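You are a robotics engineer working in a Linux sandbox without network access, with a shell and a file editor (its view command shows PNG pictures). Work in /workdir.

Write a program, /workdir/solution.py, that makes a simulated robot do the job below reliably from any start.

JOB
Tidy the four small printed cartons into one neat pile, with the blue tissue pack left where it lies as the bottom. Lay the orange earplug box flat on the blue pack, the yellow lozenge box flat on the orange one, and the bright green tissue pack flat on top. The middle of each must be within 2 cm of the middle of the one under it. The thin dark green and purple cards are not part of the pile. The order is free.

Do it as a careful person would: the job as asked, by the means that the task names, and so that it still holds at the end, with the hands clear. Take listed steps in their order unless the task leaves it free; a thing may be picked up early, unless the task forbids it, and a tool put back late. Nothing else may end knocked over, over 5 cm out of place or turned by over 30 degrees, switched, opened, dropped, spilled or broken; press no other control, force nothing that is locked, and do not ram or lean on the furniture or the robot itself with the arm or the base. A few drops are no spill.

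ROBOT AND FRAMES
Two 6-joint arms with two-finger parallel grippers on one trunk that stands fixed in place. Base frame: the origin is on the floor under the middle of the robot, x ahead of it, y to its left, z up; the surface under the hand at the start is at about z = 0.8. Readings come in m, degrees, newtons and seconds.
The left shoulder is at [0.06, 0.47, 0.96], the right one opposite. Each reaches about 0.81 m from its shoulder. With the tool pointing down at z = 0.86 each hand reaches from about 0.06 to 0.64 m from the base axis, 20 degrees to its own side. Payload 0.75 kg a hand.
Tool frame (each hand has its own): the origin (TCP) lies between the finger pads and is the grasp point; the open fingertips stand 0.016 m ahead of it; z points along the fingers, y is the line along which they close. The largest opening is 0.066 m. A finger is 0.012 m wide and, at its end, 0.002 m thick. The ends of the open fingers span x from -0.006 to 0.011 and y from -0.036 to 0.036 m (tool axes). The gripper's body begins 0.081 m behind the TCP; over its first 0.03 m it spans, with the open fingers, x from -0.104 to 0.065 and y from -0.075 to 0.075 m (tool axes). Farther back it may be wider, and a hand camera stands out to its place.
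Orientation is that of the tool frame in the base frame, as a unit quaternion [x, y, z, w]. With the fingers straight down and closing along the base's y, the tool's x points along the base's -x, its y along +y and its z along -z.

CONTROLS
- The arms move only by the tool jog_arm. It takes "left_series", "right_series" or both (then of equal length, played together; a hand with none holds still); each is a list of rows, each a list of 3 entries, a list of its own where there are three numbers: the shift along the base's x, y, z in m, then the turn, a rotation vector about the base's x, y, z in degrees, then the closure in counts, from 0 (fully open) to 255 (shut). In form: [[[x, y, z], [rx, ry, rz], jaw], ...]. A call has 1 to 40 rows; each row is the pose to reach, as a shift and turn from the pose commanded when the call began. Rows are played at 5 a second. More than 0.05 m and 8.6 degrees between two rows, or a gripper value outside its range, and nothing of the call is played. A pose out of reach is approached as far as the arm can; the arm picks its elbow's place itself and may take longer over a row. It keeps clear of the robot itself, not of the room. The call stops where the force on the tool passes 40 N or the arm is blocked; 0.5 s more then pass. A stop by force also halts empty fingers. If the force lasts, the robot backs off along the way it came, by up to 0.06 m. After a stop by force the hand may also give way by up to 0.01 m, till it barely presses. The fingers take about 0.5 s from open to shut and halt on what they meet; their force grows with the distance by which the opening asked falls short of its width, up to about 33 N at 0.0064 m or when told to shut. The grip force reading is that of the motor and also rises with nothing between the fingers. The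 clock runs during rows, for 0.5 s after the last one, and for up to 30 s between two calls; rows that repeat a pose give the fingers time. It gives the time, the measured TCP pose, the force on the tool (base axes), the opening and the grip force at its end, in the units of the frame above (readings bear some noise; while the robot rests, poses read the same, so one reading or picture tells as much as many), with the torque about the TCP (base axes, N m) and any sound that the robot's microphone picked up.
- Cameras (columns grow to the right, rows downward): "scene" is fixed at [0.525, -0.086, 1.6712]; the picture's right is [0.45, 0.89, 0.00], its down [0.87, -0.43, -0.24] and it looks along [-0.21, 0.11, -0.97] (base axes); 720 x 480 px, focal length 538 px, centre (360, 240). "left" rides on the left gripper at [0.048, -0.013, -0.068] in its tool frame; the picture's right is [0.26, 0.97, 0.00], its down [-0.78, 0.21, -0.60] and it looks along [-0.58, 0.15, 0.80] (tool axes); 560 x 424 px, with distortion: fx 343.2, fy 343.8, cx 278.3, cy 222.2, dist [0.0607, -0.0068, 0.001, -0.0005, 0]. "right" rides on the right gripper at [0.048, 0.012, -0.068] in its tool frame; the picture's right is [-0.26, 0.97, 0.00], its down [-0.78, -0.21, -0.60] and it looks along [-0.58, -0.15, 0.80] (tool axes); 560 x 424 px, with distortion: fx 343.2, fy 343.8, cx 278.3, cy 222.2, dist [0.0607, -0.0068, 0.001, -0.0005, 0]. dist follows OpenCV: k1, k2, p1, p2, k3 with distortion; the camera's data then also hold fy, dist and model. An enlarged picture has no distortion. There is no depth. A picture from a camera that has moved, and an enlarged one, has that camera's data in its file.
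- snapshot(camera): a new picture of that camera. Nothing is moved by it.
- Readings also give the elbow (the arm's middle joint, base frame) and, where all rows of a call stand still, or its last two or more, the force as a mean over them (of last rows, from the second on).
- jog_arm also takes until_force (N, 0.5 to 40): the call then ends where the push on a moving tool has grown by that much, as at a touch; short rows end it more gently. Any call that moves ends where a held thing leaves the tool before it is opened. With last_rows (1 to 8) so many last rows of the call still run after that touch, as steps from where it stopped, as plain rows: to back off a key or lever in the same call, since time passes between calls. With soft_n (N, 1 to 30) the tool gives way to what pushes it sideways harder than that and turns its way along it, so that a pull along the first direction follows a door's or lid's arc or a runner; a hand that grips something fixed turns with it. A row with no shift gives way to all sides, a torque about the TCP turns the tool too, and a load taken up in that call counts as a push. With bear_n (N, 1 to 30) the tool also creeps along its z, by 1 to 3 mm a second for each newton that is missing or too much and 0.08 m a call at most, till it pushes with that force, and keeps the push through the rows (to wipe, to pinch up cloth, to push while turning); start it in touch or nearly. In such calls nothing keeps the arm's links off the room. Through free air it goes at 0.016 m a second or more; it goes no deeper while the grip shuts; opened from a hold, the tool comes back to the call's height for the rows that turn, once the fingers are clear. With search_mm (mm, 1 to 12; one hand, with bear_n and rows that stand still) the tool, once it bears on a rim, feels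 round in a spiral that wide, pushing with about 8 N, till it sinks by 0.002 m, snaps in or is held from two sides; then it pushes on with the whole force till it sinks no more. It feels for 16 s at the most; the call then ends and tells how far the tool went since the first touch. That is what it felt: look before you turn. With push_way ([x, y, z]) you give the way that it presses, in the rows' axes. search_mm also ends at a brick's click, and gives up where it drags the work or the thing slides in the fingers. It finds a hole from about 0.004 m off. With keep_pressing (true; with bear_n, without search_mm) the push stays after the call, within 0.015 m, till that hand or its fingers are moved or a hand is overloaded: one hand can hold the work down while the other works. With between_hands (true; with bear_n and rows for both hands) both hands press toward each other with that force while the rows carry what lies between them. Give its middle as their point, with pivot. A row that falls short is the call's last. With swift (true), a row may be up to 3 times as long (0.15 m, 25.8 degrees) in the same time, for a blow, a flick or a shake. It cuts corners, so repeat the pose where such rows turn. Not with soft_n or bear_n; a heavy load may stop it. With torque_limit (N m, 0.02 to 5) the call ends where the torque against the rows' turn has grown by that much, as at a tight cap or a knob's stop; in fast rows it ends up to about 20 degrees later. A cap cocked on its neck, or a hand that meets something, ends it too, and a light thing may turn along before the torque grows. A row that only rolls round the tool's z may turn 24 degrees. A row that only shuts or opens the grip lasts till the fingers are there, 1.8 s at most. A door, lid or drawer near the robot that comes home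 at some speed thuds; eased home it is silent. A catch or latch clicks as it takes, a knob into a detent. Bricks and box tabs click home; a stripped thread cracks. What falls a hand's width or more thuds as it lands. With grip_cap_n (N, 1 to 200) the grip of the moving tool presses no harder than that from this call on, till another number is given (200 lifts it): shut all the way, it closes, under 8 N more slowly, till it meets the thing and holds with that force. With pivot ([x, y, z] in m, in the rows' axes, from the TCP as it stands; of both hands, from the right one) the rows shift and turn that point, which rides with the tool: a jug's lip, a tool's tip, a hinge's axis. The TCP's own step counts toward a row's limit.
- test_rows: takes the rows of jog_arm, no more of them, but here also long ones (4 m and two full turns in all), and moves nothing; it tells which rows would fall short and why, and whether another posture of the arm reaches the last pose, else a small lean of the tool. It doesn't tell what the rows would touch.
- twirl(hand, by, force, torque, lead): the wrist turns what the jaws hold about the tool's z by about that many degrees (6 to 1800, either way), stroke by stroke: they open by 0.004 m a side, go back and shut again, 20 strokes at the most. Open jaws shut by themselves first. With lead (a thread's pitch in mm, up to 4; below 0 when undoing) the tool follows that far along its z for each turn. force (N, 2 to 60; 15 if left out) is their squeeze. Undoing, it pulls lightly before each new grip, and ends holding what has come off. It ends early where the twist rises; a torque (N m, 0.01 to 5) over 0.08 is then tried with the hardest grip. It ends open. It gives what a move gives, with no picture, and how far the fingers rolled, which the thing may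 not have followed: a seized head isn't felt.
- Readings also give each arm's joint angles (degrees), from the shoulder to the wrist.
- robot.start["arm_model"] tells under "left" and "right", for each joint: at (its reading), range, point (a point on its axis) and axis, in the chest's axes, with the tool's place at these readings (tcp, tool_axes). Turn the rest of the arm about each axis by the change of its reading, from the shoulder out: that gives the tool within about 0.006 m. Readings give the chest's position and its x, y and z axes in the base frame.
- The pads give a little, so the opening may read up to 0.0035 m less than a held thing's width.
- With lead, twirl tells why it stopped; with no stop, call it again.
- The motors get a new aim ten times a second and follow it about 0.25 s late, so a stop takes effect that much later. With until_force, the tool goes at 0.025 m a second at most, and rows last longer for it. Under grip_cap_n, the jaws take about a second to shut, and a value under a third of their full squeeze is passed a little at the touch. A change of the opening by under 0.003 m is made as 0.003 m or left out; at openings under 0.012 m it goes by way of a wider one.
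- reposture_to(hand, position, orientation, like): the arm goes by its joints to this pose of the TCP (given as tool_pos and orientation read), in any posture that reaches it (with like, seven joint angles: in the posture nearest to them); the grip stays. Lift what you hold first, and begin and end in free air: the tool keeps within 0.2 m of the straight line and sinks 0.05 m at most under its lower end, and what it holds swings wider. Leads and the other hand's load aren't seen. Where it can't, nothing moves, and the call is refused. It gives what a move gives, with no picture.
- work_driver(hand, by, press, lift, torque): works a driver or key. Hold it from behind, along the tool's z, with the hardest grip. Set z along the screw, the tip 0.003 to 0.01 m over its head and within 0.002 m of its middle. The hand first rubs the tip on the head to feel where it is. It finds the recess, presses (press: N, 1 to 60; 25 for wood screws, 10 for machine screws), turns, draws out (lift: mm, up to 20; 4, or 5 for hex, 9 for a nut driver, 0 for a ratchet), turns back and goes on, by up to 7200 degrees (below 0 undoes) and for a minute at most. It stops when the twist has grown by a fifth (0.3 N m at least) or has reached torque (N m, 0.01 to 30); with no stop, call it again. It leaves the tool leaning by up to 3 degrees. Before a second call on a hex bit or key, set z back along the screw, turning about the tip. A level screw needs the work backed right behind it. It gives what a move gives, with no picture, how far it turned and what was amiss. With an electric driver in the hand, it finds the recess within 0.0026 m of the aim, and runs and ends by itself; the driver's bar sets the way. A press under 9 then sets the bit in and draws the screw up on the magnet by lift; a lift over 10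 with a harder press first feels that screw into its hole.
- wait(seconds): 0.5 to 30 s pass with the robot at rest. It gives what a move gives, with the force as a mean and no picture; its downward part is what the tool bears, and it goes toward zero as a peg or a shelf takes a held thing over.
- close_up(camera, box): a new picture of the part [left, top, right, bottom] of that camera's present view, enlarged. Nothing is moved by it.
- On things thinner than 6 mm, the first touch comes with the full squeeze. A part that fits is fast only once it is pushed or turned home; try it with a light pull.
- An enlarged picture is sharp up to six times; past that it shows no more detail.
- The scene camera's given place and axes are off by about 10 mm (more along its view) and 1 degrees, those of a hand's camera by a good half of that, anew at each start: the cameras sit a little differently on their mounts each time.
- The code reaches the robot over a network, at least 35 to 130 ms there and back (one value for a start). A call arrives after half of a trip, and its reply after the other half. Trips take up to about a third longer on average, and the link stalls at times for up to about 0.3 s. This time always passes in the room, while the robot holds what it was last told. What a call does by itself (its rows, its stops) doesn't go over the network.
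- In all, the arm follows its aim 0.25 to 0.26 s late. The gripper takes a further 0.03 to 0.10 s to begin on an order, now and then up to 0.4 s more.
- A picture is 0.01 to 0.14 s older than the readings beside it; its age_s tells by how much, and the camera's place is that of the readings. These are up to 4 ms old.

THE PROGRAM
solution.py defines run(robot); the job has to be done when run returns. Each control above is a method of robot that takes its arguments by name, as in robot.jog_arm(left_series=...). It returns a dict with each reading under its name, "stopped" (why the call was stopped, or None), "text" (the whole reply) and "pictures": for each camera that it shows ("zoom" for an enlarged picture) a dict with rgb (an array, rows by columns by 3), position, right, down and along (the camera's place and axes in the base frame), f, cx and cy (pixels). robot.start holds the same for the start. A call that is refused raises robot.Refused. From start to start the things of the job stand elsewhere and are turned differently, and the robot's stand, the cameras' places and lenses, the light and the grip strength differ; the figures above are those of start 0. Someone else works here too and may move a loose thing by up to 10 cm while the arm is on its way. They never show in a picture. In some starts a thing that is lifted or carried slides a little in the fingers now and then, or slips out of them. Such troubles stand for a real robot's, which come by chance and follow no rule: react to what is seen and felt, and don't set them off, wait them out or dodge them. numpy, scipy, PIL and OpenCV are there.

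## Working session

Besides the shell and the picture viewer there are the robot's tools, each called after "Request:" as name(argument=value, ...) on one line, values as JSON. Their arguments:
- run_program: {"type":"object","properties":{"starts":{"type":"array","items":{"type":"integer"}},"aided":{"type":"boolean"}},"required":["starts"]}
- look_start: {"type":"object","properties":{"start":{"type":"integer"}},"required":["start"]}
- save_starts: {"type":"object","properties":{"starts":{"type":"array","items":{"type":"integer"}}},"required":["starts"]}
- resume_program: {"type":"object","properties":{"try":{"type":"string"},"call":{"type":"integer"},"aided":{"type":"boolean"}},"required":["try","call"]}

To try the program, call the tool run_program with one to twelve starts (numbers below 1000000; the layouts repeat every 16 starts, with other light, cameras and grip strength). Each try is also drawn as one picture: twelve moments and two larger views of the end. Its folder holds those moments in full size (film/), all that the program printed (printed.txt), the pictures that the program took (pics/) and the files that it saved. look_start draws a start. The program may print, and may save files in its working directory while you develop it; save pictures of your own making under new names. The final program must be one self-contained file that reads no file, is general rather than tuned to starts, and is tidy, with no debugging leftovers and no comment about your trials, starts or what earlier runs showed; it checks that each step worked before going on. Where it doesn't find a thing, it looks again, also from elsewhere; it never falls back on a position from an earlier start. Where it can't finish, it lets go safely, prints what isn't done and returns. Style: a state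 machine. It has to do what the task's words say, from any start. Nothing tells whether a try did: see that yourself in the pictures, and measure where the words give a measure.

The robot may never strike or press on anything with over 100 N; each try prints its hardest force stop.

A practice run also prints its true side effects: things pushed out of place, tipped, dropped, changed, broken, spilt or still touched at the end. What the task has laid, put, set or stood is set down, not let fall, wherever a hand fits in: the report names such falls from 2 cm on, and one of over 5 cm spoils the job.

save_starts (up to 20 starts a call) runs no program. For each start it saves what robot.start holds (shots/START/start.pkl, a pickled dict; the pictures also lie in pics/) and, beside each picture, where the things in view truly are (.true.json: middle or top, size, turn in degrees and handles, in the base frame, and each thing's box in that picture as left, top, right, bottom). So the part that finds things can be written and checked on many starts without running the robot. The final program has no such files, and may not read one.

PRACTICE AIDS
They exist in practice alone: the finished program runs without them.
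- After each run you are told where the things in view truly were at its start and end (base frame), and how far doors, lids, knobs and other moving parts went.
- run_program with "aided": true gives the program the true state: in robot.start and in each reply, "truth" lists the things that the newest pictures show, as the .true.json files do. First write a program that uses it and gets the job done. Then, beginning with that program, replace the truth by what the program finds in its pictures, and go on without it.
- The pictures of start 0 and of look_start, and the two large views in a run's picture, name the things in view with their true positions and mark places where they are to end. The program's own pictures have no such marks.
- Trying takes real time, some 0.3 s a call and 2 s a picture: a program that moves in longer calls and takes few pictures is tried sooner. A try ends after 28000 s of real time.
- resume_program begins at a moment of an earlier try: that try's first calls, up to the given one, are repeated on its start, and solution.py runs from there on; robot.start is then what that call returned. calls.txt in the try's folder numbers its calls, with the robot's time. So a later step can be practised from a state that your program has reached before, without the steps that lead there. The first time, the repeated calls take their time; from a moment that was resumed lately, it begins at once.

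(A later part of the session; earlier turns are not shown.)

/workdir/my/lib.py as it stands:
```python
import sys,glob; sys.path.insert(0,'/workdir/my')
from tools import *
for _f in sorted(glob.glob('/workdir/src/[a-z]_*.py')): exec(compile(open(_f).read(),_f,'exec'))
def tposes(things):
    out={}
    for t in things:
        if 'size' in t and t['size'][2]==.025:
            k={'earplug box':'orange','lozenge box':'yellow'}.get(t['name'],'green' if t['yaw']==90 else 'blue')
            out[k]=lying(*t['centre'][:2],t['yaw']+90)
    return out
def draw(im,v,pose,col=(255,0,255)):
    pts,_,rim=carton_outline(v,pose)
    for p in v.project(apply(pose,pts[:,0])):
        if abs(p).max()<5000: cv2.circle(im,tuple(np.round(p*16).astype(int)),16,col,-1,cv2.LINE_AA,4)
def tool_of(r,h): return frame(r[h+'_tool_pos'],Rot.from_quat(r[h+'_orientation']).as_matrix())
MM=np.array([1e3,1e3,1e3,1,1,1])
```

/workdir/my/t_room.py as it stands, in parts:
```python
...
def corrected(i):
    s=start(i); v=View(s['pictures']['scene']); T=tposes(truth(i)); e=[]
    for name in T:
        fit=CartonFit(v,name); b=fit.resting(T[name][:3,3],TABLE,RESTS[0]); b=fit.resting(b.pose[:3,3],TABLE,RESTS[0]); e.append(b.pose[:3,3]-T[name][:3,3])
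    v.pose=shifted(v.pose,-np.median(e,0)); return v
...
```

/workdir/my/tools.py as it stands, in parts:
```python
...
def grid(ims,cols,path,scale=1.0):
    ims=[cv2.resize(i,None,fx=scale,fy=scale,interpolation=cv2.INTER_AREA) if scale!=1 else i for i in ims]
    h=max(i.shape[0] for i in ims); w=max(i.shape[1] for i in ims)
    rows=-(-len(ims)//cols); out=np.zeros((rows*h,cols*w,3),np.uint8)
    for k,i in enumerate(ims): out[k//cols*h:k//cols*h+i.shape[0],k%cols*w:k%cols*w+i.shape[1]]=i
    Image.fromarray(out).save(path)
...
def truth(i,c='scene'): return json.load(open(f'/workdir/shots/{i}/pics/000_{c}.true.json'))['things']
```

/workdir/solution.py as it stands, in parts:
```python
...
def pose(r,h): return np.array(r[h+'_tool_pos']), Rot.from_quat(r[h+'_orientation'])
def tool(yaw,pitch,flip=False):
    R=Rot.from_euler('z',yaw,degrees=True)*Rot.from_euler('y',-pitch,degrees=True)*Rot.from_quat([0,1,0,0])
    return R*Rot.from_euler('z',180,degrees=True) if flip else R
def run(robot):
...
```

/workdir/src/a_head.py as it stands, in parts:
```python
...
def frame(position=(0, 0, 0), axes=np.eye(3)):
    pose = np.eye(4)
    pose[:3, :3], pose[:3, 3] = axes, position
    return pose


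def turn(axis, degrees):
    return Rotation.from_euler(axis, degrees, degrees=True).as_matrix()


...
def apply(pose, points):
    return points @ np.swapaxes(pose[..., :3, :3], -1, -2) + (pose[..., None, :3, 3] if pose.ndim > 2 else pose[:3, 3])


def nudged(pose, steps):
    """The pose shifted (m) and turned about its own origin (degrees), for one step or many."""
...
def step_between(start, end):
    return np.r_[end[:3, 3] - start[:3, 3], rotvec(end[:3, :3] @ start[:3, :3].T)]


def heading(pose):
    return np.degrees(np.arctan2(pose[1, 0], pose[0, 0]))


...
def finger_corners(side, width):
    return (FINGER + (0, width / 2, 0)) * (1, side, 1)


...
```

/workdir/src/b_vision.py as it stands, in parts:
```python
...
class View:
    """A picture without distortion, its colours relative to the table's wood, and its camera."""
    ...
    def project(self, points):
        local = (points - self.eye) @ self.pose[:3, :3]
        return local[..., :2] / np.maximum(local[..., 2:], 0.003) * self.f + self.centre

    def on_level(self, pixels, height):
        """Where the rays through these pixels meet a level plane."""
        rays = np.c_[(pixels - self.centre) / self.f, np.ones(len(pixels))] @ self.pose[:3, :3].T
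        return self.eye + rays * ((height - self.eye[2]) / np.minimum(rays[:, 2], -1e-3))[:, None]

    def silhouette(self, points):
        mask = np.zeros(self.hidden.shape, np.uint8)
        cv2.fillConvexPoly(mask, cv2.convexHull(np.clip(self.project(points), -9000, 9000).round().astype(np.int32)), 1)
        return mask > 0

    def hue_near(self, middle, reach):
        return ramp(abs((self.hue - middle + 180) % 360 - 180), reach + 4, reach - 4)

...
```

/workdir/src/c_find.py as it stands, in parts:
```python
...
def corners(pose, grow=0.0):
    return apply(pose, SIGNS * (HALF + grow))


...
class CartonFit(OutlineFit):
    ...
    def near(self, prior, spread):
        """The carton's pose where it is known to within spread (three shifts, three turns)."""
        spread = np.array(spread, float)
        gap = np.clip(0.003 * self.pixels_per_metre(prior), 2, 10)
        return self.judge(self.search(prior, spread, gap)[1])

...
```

View /workdir/my/a.png

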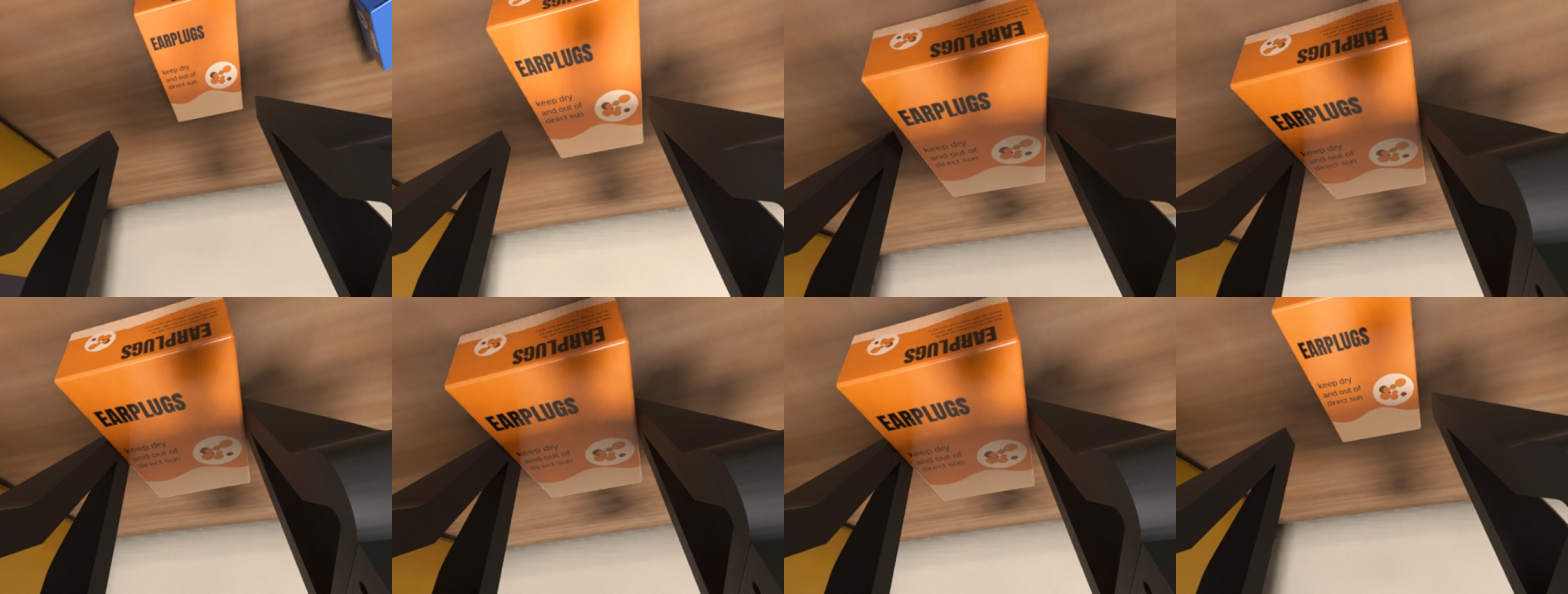

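```bash
cd /workdir/my; cat > t_fric.py <<'EOF'
from lib import *
def ik(pose,side):
    S=np.array([.06,.47*side,.96]); W=pose[:3,3]-.2*pose[:3,2]-S
    az=np.arctan2(W[1],W[0]); r=np.hypot(W[0],W[1]); d=np.hypot(r,W[2]); u=np.hypot(.06,.3); f=.3
    up=np.arctan2(r,W[2])-np.arccos((u*u+d*d-f*f)/(2*u*d)); bend=np.pi-np.arccos((u*u+f*f-d*d)/(2*u*f))
    Rr=Rot.from_euler('ZY',[az,up+bend]).as_matrix().T@pose[:3,:3]; a,b,c=Rot.from_matrix(Rr).as_euler('ZYZ')
    o=np.arctan2(.06,.3)
    return np.degrees([az*-side,up-o,bend+o,a*-side,b,c*-side])
for run in('006_start6','002_start0'):
    L=pickle.load(open(f'/workdir/runs/{run}/log.pkl','rb')); last={}
    for k,(tag,c,p,R,r) in enumerate(L):
        if p is None: continue
        side=1 if c=='left' else -1
        if R is not None: last[c]=Rot.from_quat(R).as_matrix()
        qm=np.delete(r[c+'_joint angles'],2); qc=ik(frame(p+[0,0,.0045],last[c]),side)
        if run[2]=='2' or (k%2==0 or 32<k<37) and k<55: print(k,c[0],np.round(qm,1),'e',np.round(qm-qc,2), np.round(abs(ik(tool_of(r,c),side)-qm).max(),2))
EOF
python3 t_fric.py
```

```text
Traceback (most recent call last):
  File "/workdir/my/t_fric.py", line 15, in <module>
    qm=np.delete(r[c+'_joint angles'],2); qc=ik(frame(p+[0,0,.0045],last[c]),side)
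                                                ~~~~~^^^^^^^^^^^^^^^^^^^^^^^
  File "/workdir/src/a_head.py", line 29, in frame
    pose[:3, :3], pose[:3, 3] = axes, position
                  ~~~~^^^^^^^
ValueError: could not broadcast input array from shape (6,) into shape (3,)
```

```bash
cd /workdir/my; sed -i 's/frame(p+\[0,0,.0045\]/frame(np.array(p)+[0,0,.0045]/' t_fric.py; python3 t_fric.py
```

```text
0 l [ 57.2 -17.8 109.7   0.1  88.1  57.3] e [-0.33  0.85 -0.66  0.1  -0.19 -0.23] 0.15
2 r [ 52.1  16.2 101.5 -20.2  50.9  63.3] e [-0.16 -0.63  1.08 -0.11 -1.05  0.08] 0.19
4 r [ 52.1  16.2 101.7 -20.2  50.9  63.3] e [ 0.02 -0.37  0.88 -0.11 -0.87  0.2 ] 0.13
6 r [ 51.8  16.2 102.5 -20.2  50.5  63.2] e [ 0.06  0.16  0.88 -0.1  -0.9   0.35] 0.15
8 r [ 51.5  16.2 103.2 -20.2  50.1  63. ] e [ 0.11  0.67  0.79 -0.1  -0.94  0.4 ] 0.14
10 r [ 51.4  16.1 103.7 -20.2  50.   62.8] e [ 0.01  0.57  1.29 -0.1  -1.04  0.2 ] 0.18
12 r [ 51.5  16.1 103.4 -20.2  50.   62.8] e [-0.24  0.06  1.78 -0.1  -1.4  -0.05] 0.17
14 r [ 51.9  16.1 102.7 -20.2  50.4  63.2] e [-0.18 -0.47  1.88 -0.11 -1.37  0.1 ] 0.15
16 r [ 52.1  16.2 102.1 -20.2  50.8  63.3] e [-0.16 -0.46  1.85 -0.2  -1.47  0.23] 0.21
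18 r [ 52.1  16.2 101.7 -20.1  51.5  63.1] e [-0.16 -0.12  1.79 -0.28 -1.4   0.32] 0.17
20 r [ 52.1  16.2 101.4 -20.   51.9  62.9] e [-0.16 -0.12  1.49 -0.18 -1.    0.12] 0.14
22 r [ 52.1  16.2 101.4 -20.1  51.4  63.1] e [-0.16 -0.46  1.15 -0.1  -0.87  0.03] 0.13
24 r [ 52.4  16.2 101.6 -20.3  51.   63.7] e [-0.19 -0.33  0.72 -0.1  -0.9   0.06] 0.1
26 r [ 53.1  16.2 102.6 -20.5  50.9  64.6] e [-0.16  0.28  0.8  -0.09 -0.91  0.11] 0.16
28 r [ 52.8  16.2 102.7 -20.5  50.9  64.1] e [ 0.21 -0.33  1.82 -0.3  -1.    0.46] 0.12
32 r [ 50.4  22.9 102.3 -22.2  43.6  64.8] e [ 0.08 -0.53  1.46 -0.26 -1.19  0.28] 0.17
34 r [ 50.4  25.7 103.3 -24.1  39.7  67.3] e [ 0.08 -0.85  1.26 -0.35 -1.12  0.32] 0.17
35 r [ 50.3  25.9 103.4 -24.2  39.6  67.4] e [-0.02 -0.65  1.36 -0.45 -1.22  0.42] 0.12
38 r [ 50.2  26.  103.5 -24.2  39.2  67.2] e [-0.12 -0.55  1.46 -0.45 -1.62  0.22] 0.15
40 r [ 50.2  23.7 102.3 -21.4  44.6  63.7] e [-0.12  1.5   2.12 -0.14 -1.96  0.16] 0.17
42 r [ 50.2  24.1 102.6 -23.   41.8  65.8] e [-0.12 -0.74  1.14 -0.26 -1.12  0.17] 0.16
44 r [ 50.2  24.6 102.7 -23.3  41.3  66.1] e [-0.12 -0.69  1.07 -0.3  -1.06  0.12] 0.15
46 r [ 50.2  25.1 102.8 -23.6  40.8  66.5] e [-0.12 -0.64  1.02 -0.33 -0.99  0.16] 0.1
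48 r [ 50.2  25.4 103.1 -23.9  40.2  67. ] e [-0.12 -0.8   1.17 -0.36 -1.04  0.3 ] 0.16
50 r [ 50.2  26.  103.2 -24.2  39.7  67.3] e [-0.12 -0.67  1.13 -0.38 -0.98  0.23] 0.16
52 r [ 50.2  26.1 103.4 -24.7  39.1  67.7] e [-0.12 -1.04  1.2  -0.6  -1.03  0.25] 0.3
54 r [ 50.2  26.3 103.4 -25.1  38.7  68.2] e [-0.12 -1.32  1.08 -0.7  -0.89  0.37] 0.11
0 l [ 57.1 -17.7 109.8   0.1  87.9  57.3] e [-0.43  0.95 -0.56  0.1  -0.39 -0.23] 0.13
1 r [ 61.4 -19.5 111.3  -0.2  88.1  61.4] e [ 0.01  1.08 -0.71 -0.2  -0.48  0.01] 0.1
4 r [ 76.9  -3.7 111.9 -37.4  67.2  90.3] e [ 0.14 -0.66  0.51 -0.22 -0.31  0.15] 0.13
6 r [ 70.3  21.1  79.2 -32.5  95.6 115.5] e [ 0.53  0.07  0.61 -0.94 -0.14 -0.38] 0.13
8 r [ 62.  -19.8 111.6  -0.7  87.9  61.9] e [ 0.61  0.78 -0.41 -0.7  -0.68  0.51] 0.13
9 l [ 42.1   7.7 111.1  41.   34.  -62.6] e [-0.56  0.24  0.32  1.55  1.24 -2.05] 0.15
11 l [ 31.1   9.2 103.7  55.7  60.9 -94.9] e [-0.27  0.41  0.1   0.08  1.09  0.09] 0.2
12 r [52.6  6.2 93.  -0.1 80.7 52.5] e [ 0.35 -0.7   1.06 -0.1  -0.46  0.25] 0.1
15 r [ 51.7   7.1  91.9   1.1  81.7 -38.3] e [-0.55  0.2  -0.04  1.1   0.54 -0.55] 0.11
```

```bash
cd /workdir/my; cat > t_close.py <<'EOF'
from lib import *
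M=pickle.load(open('mounts.pkl','rb'))[6,'right']
L=pickle.load(open('/workdir/runs/006_start6/log.pkl','rb')); ims=[]
for tag,c,p,R,r in L:
    if p is not None: last=r; continue
    v=View(r['pictures']['right']); tool=tool_of(last,'right'); nom=np.linalg.inv(tool)@v.pose; v.pose=tool@M
    t=[t for t in r['truth'] if t['name']=='earplug box'][0]; T=frame(np.array(t['centre'])+[0,0,.0005])
    fit=CartonFit(v,'orange',[apply(tool,finger_corners(sd,last['right_grip_width'])) for sd in(-1,1)])
    out=[]
    for d in ([0,0,0,0,0,0],[.012,.01,.005,3,3,3],[-.012,-.01,-.005,-3,-3,-3]):
        b=fit.near(nudged(T,d),[.012,.012,.008,4,4,4]); out.append(np.round(step_between(T,b.pose)*MM,1))
    print(tag,*out,np.round([b.support,b.seen,b.fill,b.cover],2))
    im=v.rgb.astype(np.uint8); draw(im,v,b.pose); ims.append(im[:330])
grid(ims[:6]+ims[-2:],4,'a.png',.7)
EOF
python3 t_close.py
```

```text
hover [-1.3  4.5 -2.7  0.7  0.3 -0.8] [-1.3  4.6 -2.5  1.4  0.5 -0.8] [-1.2  4.4 -2.9 -0.1  0.1 -0.9] [0.84 0.7  0.55 1.  ]
hover2 [ 0.   3.7 -3.6  0.7  0.3 -1. ] [ 0.   3.7 -3.5  1.2  0.5 -1. ] [-0.1  3.6 -3.7  0.3  0.1 -1.1] [0.83 0.73 0.59 1.  ]
at [ 0.2  3.6 -3.9  1.5  0.3 -0.7] [ 0.1  3.6 -3.9  2.7  0.6 -1. ] [ 0.1  3.5 -4.1  0.8 -0.2 -0.8] [0.69 0.86 0.53 1.  ]
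shut [ 2.9  2.9 -5.1  0.8  0.7  0.3] [ 0.1  3.3 -4.5  1.5 -0.5  1.2] [ 0.5  2.7 -4.7  1.2 -0.2  0.1] [0.62 0.79 0.52 1.  ]
up [-0.2  3.7 -4.8  0.2  0.2  0.8] [-0.2  3.8 -4.6  1.2  0.9  0.8] [-0.   3.2 -5.  -0.7 -0.2  0.2] [0.65 0.77 0.56 1.  ]
down [ 0.3  2.8 -4.4  1.1 -0.4  0.3] [ 3.1  3.9 -4.4  1.1  1.2  1.4] [ 0.5  2.5 -4.4  1.3 -0.  -0.3] [0.6  0.82 0.51 1.  ]
up [-0.1  2.9 -5.1  1.  -1.1  0.1] [-0.3  3.4 -4.9  2.  -0.6  0.7] [ 0.2  2.5 -5.2  1.2 -0.7 -0.6] [0.59 0.82 0.54 1.  ]
touch [ 0.3  3.2 -4.8  1.4 -1.   0.5] [ 0.3  3.  -4.7  2.4 -0.3 -0. ] [ 0.6  2.6 -5.   1.3 -0.8 -0.6] [0.61 0.82 0.54 1.  ]
left [-0.8  4.2 -3.5  0.5  0.  -0.5] [-0.7  4.3 -3.4  0.9  0.3 -0.5] [-0.8  4.1 -3.6  0.1 -0.2 -0.5] [0.84 0.7  0.57 1.  ]
```

View /workdir/my/a.png

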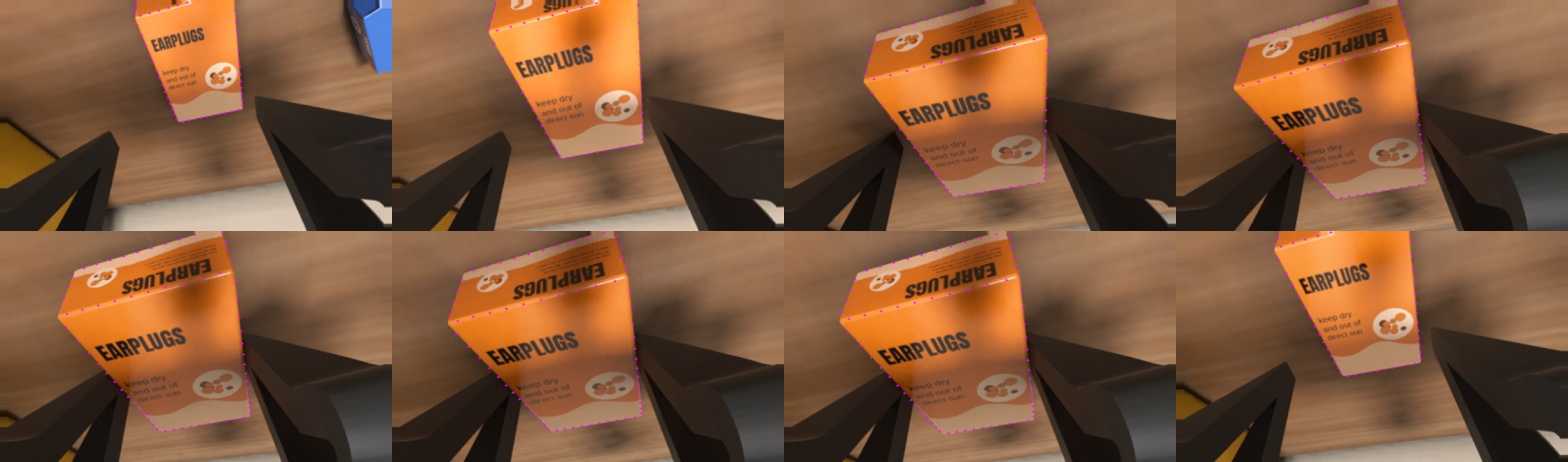

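```bash
cd /workdir; cat > src/d_room.py <<'EOF'

# ---------------------------------------------------------------- the room

GAME_HEIGHT, DESK_HEIGHT, CLUTTER_HEIGHT = 0.43, 0.09, 0.028  # the arcade game, its key desk, the calculator
GAME_DEPTH, DESK_DEPTH = 0.27, 0.37  # how far their fronts stand from the wall


def box(low, high, pose=np.eye(4)):
    """An obstacle as its pose and half sizes."""
    low, high = np.array(low, float), np.array(high, float)
    return pose @ frame((low + high) / 2), (high - low) / 2


def overhead(view, layer, x, y, height):
    """A picture layer as it lies on a level plane; NaN where the camera doesn't see."""
    pixels = view.project(np.stack([x, y, np.full_like(x, height)], axis=-1)).astype(np.float32)
    return cv2.remap(layer.astype(np.float32), pixels[..., 0], pixels[..., 1], cv2.INTER_LINEAR,
                     borderMode=cv2.BORDER_CONSTANT, borderValue=np.nan)


def find_table(view):
    """A frame on the table's back edge, x toward the wall, and the table's depth."""
    wood = np.minimum(view.chroma, 0.4) * view.hue_near(57, 20)
    depth, across = np.meshgrid(np.arange(0.1, 0.85, 0.002), np.arange(-0.25, 0.4, 0.005))
    kernel = np.r_[-np.ones(6), 0, np.ones(6)] / 6
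    edges = []
    for yaw in np.arange(-6, 6.1, 0.5):
        layer = overhead(view, wood, depth - across * np.tan(np.radians(yaw)), across, TABLE)
        drop = np.nan_to_num(cv2.filter2D(layer, -1, -kernel[None])).mean(0)
        back = np.argmax(drop * (depth[0] > 0.45))
        front = np.argmin(drop * (depth[0] < depth[0, back] - 0.25))
        edges.append((drop[back], yaw, depth[0, back], depth[0, front]))
    _, yaw, back, front = max(edges)
    return frame((back, 0, TABLE), turn("z", yaw)), back - front


def find_game(view, edge, cartons):
    """The y, in the edge's frame, of the arcade game's inner side; None if the game isn't in sight."""
    gold, navy = view.hue_near(80, 9) * (view.chroma > 0.7), view.hue_near(-99, 14) * (view.chroma > 0.25)
    mask = (gold > 0.5) | (navy > 0.5)
    for pose in cartons:
        mask &= ~view.silhouette(corners(pose, 0.005))
    mask = cv2.morphologyEx(mask.astype(np.uint8), cv2.MORPH_OPEN, np.ones((4, 4)))
    _, labels, stats, _ = cv2.connectedComponentsWithStats(mask)
    rows, columns = np.nonzero(mask & (stats[labels, cv2.CC_STAT_AREA] > 150))
    pixels = np.c_[columns, rows].astype(float)
    foot, top = (apply(np.linalg.inv(edge), view.on_level(pixels, TABLE + rise)) for rise in (0, GAME_HEIGHT))
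    side = np.minimum(foot[:, 1], top[:, 1])[(foot[:, 0] < -0.03) & (foot[:, 1] < -0.1)]
    return np.sort(side)[-15] if len(side) > 150 else None


def find_calculator(view, edge, depth, cartons):
    """The calculator as an obstacle: a large pale thing on the table, full of dark print."""
    cell = 0.003
    x, y = np.meshgrid(np.arange(0.012 - depth, -0.02, cell), np.arange(-0.3, 0.7, cell))
    places = apply(edge, np.stack([x, y, 0 * x], axis=-1))
    pale = (view.chroma < 0.3) & (view.light > 0.1) & ((view.hue > 68) | (view.chroma < 0.08))
    for pose in cartons:
        pale &= ~view.silhouette(corners(pose, 0.004))
    pale, light = (overhead(view, layer, places[..., 0], places[..., 1], TABLE + 0.022) for layer in (pale, view.light))
    mask = cv2.morphologyEx((pale > 0.5).astype(np.uint8), cv2.MORPH_CLOSE, np.ones((3, 3)))
    outlines = cv2.findContours(cv2.morphologyEx(mask, cv2.MORPH_OPEN, np.ones((2, 2))),
                                cv2.RETR_EXTERNAL, cv2.CHAIN_APPROX_SIMPLE)[0]
    found = []
    for hull in map(cv2.convexHull, outlines):
        inside = cv2.fillConvexPoly(np.zeros_like(mask), hull, 1) > 0
        if inside.sum() * cell ** 2 > 0.003 and (light[inside] < 0).mean() > 0.05:
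            middle, size, yaw = cv2.minAreaRect(hull)
            pose = edge @ frame((x[0, 0] + middle[0] * cell, y[0, 0] + middle[1] * cell, 0), turn("z", yaw))
            half = np.array(size) * cell / 2 + 0.002
            found.append(box((*-half, 0), (*half, CLUTTER_HEIGHT), pose))
    return found


class Room:
    """The table, the wall behind it and the things on it that are no part of the job."""

    def __init__(self, view, cartons):
        self.edge, self.depth = find_table(view)
        self.tall = [box((0.004, -2, -1), (1, 2, 2), self.edge)]
        self.low = find_calculator(view, self.edge, self.depth, cartons)
        side = find_game(view, self.edge, cartons)
        if side is not None:
            self.tall += [box((-GAME_DEPTH, side - 0.3, 0), (0, side, GAME_HEIGHT), self.edge),
                          box((-DESK_DEPTH, side - 0.3, 0), (0, side, DESK_HEIGHT), self.edge)]

    def within(self, place, margin):
        x = apply(np.linalg.inv(self.edge), place)[..., 0]
        return (x > margin - self.depth) & (x < -margin)

EOF
cat > my/t_room2.py <<'EOF'
from lib import *
from t_room import corrected
ims=[]
for i in range(56):
    v=corrected(i); T=list(tposes(truth(i)).values())
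    edge,depth=find_table(v); side=find_game(v,edge,T); c=find_calculator(v,edge,depth,T)
    print(i,'edge %.3f %+.1f d %.3f'%(edge[0,3],heading(edge),depth),'side',None if side is None else np.round(apply(edge,np.array([-.17,side,0]))[1],3),[(np.round(p[:2,3],2).tolist(),np.round(2*h[:2],2).tolist()) for p,h in c])
EOF
cd my; python3 t_room2.py | awk '{printf "%s%s", $0, (NR%2? " | ":"\n")}'
```

```text
0 edge 0.692 -1.0 d 0.528 side -0.324 [([0.26, 0.68], [0.14, 0.06]), ([0.43, 0.33], [0.15, 0.2]), ([0.34, -0.14], [0.08, 0.06])] | 1 edge 0.690 +0.0 d 0.526 side -0.322 [([0.42, 0.33], [0.15, 0.2]), ([0.19, -0.15], [0.15, 0.09])]
2 edge 0.642 +0.5 d 0.474 side -0.328 [] | 3 edge 0.636 -0.5 d 0.452 side -0.375 [([0.34, 0.28], [0.15, 0.14])]
4 edge 0.638 +0.5 d 0.464 side -0.268 [([0.37, 0.35], [0.09, 0.2])] | 5 edge 0.688 +0.0 d 0.516 side -0.275 [([0.42, 0.37], [0.15, 0.2])]
6 edge 0.456 +4.0 d 0.292 side -0.35 [([0.35, 0.33], [0.15, 0.14])] | 7 edge 0.646 -1.5 d 0.482 side -0.326 [([0.37, 0.3], [0.1, 0.22])]
8 edge 0.688 -0.5 d 0.518 side -0.32 [([0.42, 0.33], [0.2, 0.15]), ([0.27, -0.27], [0.06, 0.12])] | 9 edge 0.642 -0.5 d 0.478 side -0.33 [([0.37, 0.34], [0.15, 0.2])]
10 edge 0.644 -0.5 d 0.466 side -0.331 [([0.36, 0.34], [0.15, 0.17])] | 11 edge 0.640 -0.5 d 0.476 side -0.274 [([0.37, 0.38], [0.2, 0.15]), ([0.21, -0.14], [0.18, 0.08])]
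12 edge 0.640 +0.5 d 0.474 side -0.322 [([0.37, 0.27], [0.05, 0.2])] | 13 edge 0.636 +0.0 d 0.422 side -0.372 [([0.33, 0.28], [0.15, 0.11])]
14 edge 0.642 +0.5 d 0.462 side -0.28 [([0.32, 0.38], [0.15, 0.11])] | 15 edge 0.642 +0.0 d 0.430 side -0.316 [([0.37, 0.34], [0.16, 0.2])]
16 edge 0.688 +0.5 d 0.522 side -0.319 [([0.23, 0.67], [0.06, 0.12]), ([0.41, 0.35], [0.13, 0.1]), ([0.24, -0.06], [0.06, 0.08])] | 17 edge 0.688 +1.0 d 0.510 side -0.359 [([0.38, 0.33], [0.15, 0.13])]
18 edge 0.640 +0.5 d 0.428 side -0.323 [([0.37, 0.33], [0.15, 0.2])] | 19 edge 0.640 -1.0 d 0.470 side -0.364 []
20 edge 0.636 -1.0 d 0.456 side -0.277 [([0.42, 0.42], [0.09, 0.11]), ([0.32, 0.37], [0.12, 0.1])] | 21 edge 0.688 +0.5 d 0.520 side -0.258 [([0.42, 0.37], [0.15, 0.19])]
22 edge 0.644 -1.0 d 0.482 side -0.325 [] | 23 edge 0.642 -1.0 d 0.484 side -0.326 [([0.35, 0.35], [0.12, 0.15]), ([0.45, 0.33], [0.15, 0.05])]
24 edge 0.696 +0.0 d 0.534 side -0.329 [] | 25 edge 0.450 +2.0 d 0.282 side -0.325 [([0.33, 0.34], [0.15, 0.1])]
26 edge 0.644 -0.5 d 0.468 side -0.329 [([0.35, 0.34], [0.15, 0.15])] | 27 edge 0.638 +0.5 d 0.466 side -0.276 []
28 edge 0.638 +1.0 d 0.418 side -0.353 [] | 29 edge 0.466 -4.0 d 0.308 side -0.366 [([0.37, 0.28], [0.2, 0.15]), ([0.23, -0.16], [0.09, 0.07])]
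30 edge 0.620 +5.0 d 0.434 side -0.264 [([0.37, 0.38], [0.15, 0.2])] | 31 edge 0.640 +0.0 d 0.470 side -0.319 []
32 edge 0.688 +0.5 d 0.520 side -0.319 [([0.42, 0.33], [0.15, 0.2]), ([0.26, -0.08], [0.06, 0.08]), ([0.21, -0.21], [0.12, 0.06])] | 33 edge 0.688 +0.0 d 0.518 side -0.317 [([0.42, 0.33], [0.2, 0.15])]
34 edge 0.638 +0.0 d 0.468 side -0.32 [] | 35 edge 0.630 +2.0 d 0.468 side -0.371 [([0.36, 0.28], [0.15, 0.17])]
36 edge 0.638 -0.5 d 0.428 side -0.279 [([0.37, 0.38], [0.15, 0.2])] | 37 edge 0.694 -0.5 d 0.534 side -0.274 [([0.21, 0.15], [0.14, 0.08])]
38 edge 0.636 +1.0 d 0.458 side -0.323 [([0.3, 0.31], [0.08, 0.13])] | 39 edge 0.638 +0.5 d 0.474 side -0.319 [([0.37, 0.33], [0.15, 0.2])]
40 edge 0.688 +0.5 d 0.516 side -0.328 [([0.42, 0.33], [0.15, 0.2])] | 41 edge 0.642 -0.5 d 0.476 side None [([0.39, 0.33], [0.15, 0.17])]
42 edge 0.638 +0.0 d 0.466 side None [([0.26, 0.64], [0.19, 0.14]), ([0.37, 0.32], [0.15, 0.2])] | 43 edge 0.634 -0.5 d 0.458 side None [([0.37, 0.38], [0.2, 0.15])]
44 edge 0.640 -0.5 d 0.424 side -0.315 [] | 45 edge 0.638 -0.5 d 0.460 side -0.377 [([0.31, 0.28], [0.15, 0.07])]
46 edge 0.630 +1.5 d 0.444 side -0.267 [([0.35, 0.37], [0.15, 0.16])] | 47 edge 0.636 +1.0 d 0.466 side -0.328 [([0.37, 0.34], [0.15, 0.2])]
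48 edge 0.670 +6.0 d 0.376 side -0.313 [([0.42, 0.34], [0.16, 0.21])] | 49 edge 0.690 +0.5 d 0.524 side -0.346 [([0.35, 0.66], [0.15, 0.07]), ([0.5, 0.33], [0.15, 0.04]), ([0.24, -0.02], [0.06, 0.07])]
50 edge 0.636 -0.5 d 0.458 side -0.326 [([0.32, 0.33], [0.15, 0.1])] | 51 edge 0.638 -0.5 d 0.428 side -0.379 [([0.33, 0.28], [0.16, 0.12])]
52 edge 0.638 -0.5 d 0.462 side -0.275 [([0.43, 0.42], [0.06, 0.09]), ([0.32, 0.34], [0.07, 0.08])] | 53 edge 0.686 -0.5 d 0.428 side -0.272 [([0.48, 0.39], [0.13, 0.1])]
54 edge 0.636 +1.0 d 0.464 side -0.318 [] | 55 edge 0.640 +0.5 d 0.472 side -0.325 []
```

```bash
cd /workdir; ls -la . src my; wc -l src/*.py; cat src/a_head.py
```

```text
.:
total 36
drwxr-xr-x  8 agent agent 4096 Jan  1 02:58 .
drwxr-xr-x 22 root  root  4096 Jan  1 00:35 ..
drwxr-xr-x  2 agent agent 4096 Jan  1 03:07 my
drwxr-xr-x  2 agent agent 4096 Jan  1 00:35 pics
drwxr-xr-x  5 agent agent 4096 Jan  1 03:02 runs
drwxr-xr-x 58 agent agent 4096 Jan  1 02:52 shots
-rw-r--r--  1 agent agent 2819 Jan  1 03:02 solution.py
drwxr-xr-x  2 agent agent 4096 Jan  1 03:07 src
drwxr-xr-x  3 agent agent 4096 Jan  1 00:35 start0

my:
total 9040
drwxr-xr-x 2 agent agent    4096 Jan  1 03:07 .
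drwxr-xr-x 8 agent agent    4096 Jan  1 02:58 ..
-rw-r--r-- 1 agent agent  723667 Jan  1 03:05 a.png
-rw-r--r-- 1 agent agent  604236 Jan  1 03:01 b.png
-rw-r--r-- 1 agent agent    2125 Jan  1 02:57 colors.py
-rw-r--r-- 1 agent agent    9637 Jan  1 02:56 finger.pkl
-rw-r--r-- 1 agent agent    4218 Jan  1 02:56 fingerfit.py
-rw-r--r-- 1 agent agent     529 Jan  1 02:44 kin.py
-rw-r--r-- 1 agent agent     801 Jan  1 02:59 lib.py
-rw-r--r-- 1 agent agent   18725 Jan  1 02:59 mounts.pkl
-rw-r--r-- 1 agent agent 1869895 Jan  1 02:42 scenes0.png
-rw-r--r-- 1 agent agent 1938125 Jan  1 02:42 scenes1.png
-rw-r--r-- 1 agent agent 2059311 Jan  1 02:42 scenes2.png
-rw-r--r-- 1 agent agent 1953305 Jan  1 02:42 scenes3.png
-rw-r--r-- 1 agent agent     657 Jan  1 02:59 t2.py
-rw-r--r-- 1 agent agent     887 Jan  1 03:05 t_close.py
-rw-r--r-- 1 agent agent    1036 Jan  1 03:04 t_fric.py
-rw-r--r-- 1 agent agent    1025 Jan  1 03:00 t_hand.py
-rw-r--r-- 1 agent agent     790 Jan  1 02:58 t_mount.py
-rw-r--r-- 1 agent agent    2452 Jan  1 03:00 t_room.py
-rw-r--r-- 1 agent agent     447 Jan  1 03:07 t_room2.py
-rw-r--r-- 1 agent agent    1279 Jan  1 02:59 t_scene.py
-rw-r--r-- 1 agent agent    1524 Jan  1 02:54 tools.py

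src:
total 36
drwxr-xr-x 2 agent agent  4096 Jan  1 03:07 .
drwxr-xr-x 8 agent agent  4096 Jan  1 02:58 ..
-rw-r--r-- 1 agent agent  2621 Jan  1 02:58 a_head.py
-rw-r--r-- 1 agent agent 11404 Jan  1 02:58 b_vision.py
-rw-r--r-- 1 agent agent  3991 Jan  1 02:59 c_find.py
-rw-r--r-- 1 agent agent  4763 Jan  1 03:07 d_room.py
   89 src/a_head.py
  208 src/b_vision.py
   82 src/c_find.py
   90 src/d_room.py
  469 total
"""Piles the orange, yellow and green cartons on the blue tissue pack."""

import itertools
from dataclasses import dataclass

import cv2
import numpy as np
from scipy.spatial.transform import Rotation

PILE = ("blue", "orange", "yellow", "green")
HANDS = ("left", "right")
TABLE = 0.8
HALF = np.array([0.0425, 0.026, 0.0125])  # half a carton's length, width and thickness
THICKNESS = 2 * HALF[2]
OPENING = 0.066
UP = np.array([0.0, 0.0, 1.0])
SIGNS = np.array(list(itertools.product((-1, 1), repeat=3)), float)

# Corners of one finger in the tool frame; y counts from the edge of the opening.
FINGER = np.array([
    [0.0009, -0.0007, 0.016], [0.0106, -0.0007, 0.016], [0.0009, 0.0013, 0.016], [0.0106, 0.0013, 0.016],
    [-0.0207, 0.0052, -0.0452], [0.027, 0.0052, -0.0452], [-0.0207, 0.0271, -0.0452], [0.0232, 0.0271, -0.0452]])


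# ---------------------------------------------------------------- geometry

def frame(position=(0, 0, 0), axes=np.eye(3)):
    pose = np.eye(4)
    pose[:3, :3], pose[:3, 3] = axes, position
    return pose


def turn(axis, degrees):
    return Rotation.from_euler(axis, degrees, degrees=True).as_matrix()


def rotvec(axes):
    return Rotation.from_matrix(axes).as_rotvec(degrees=True)


def apply(pose, points):
    return points @ np.swapaxes(pose[..., :3, :3], -1, -2) + (pose[..., None, :3, 3] if pose.ndim > 2 else pose[:3, 3])


def nudged(pose, steps):
    """The pose shifted (m) and turned about its own origin (degrees), for one step or many."""
    steps = np.asarray(steps, float)
    out = np.broadcast_to(pose, steps.shape[:-1] + (4, 4)).copy()
    out[..., :3, :3] = Rotation.from_rotvec(steps[..., 3:], degrees=True).as_matrix() @ pose[:3, :3]
    out[..., :3, 3] += steps[..., :3]
    return out


def shifted(pose, shift):
    return frame(pose[:3, 3] + shift, pose[:3, :3])


def step_between(start, end):
    return np.r_[end[:3, 3] - start[:3, 3], rotvec(end[:3, :3] @ start[:3, :3].T)]


def heading(pose):
    return np.degrees(np.arctan2(pose[1, 0], pose[0, 0]))


def tilt(pose):
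    return np.degrees(np.arccos(min(1.0, abs(pose[2, 2]))))


def apart(one, other):
    return np.linalg.norm(one[:2, 3] - other[:2, 3])


def twist(one, other):
    """The angle between the long sides of two cartons."""
    return abs((heading(one) - heading(other) + 90) % 180 - 90)


def lying(x, y, yaw, level=0):
    return frame((x, y, TABLE + HALF[2] + level * THICKNESS), turn("z", yaw))


def finger_corners(side, width):
    return (FINGER + (0, width / 2, 0)) * (1, side, 1)


def ramp(values, low, high):
    return np.clip((values - low) / (high - low), 0, 1)
```

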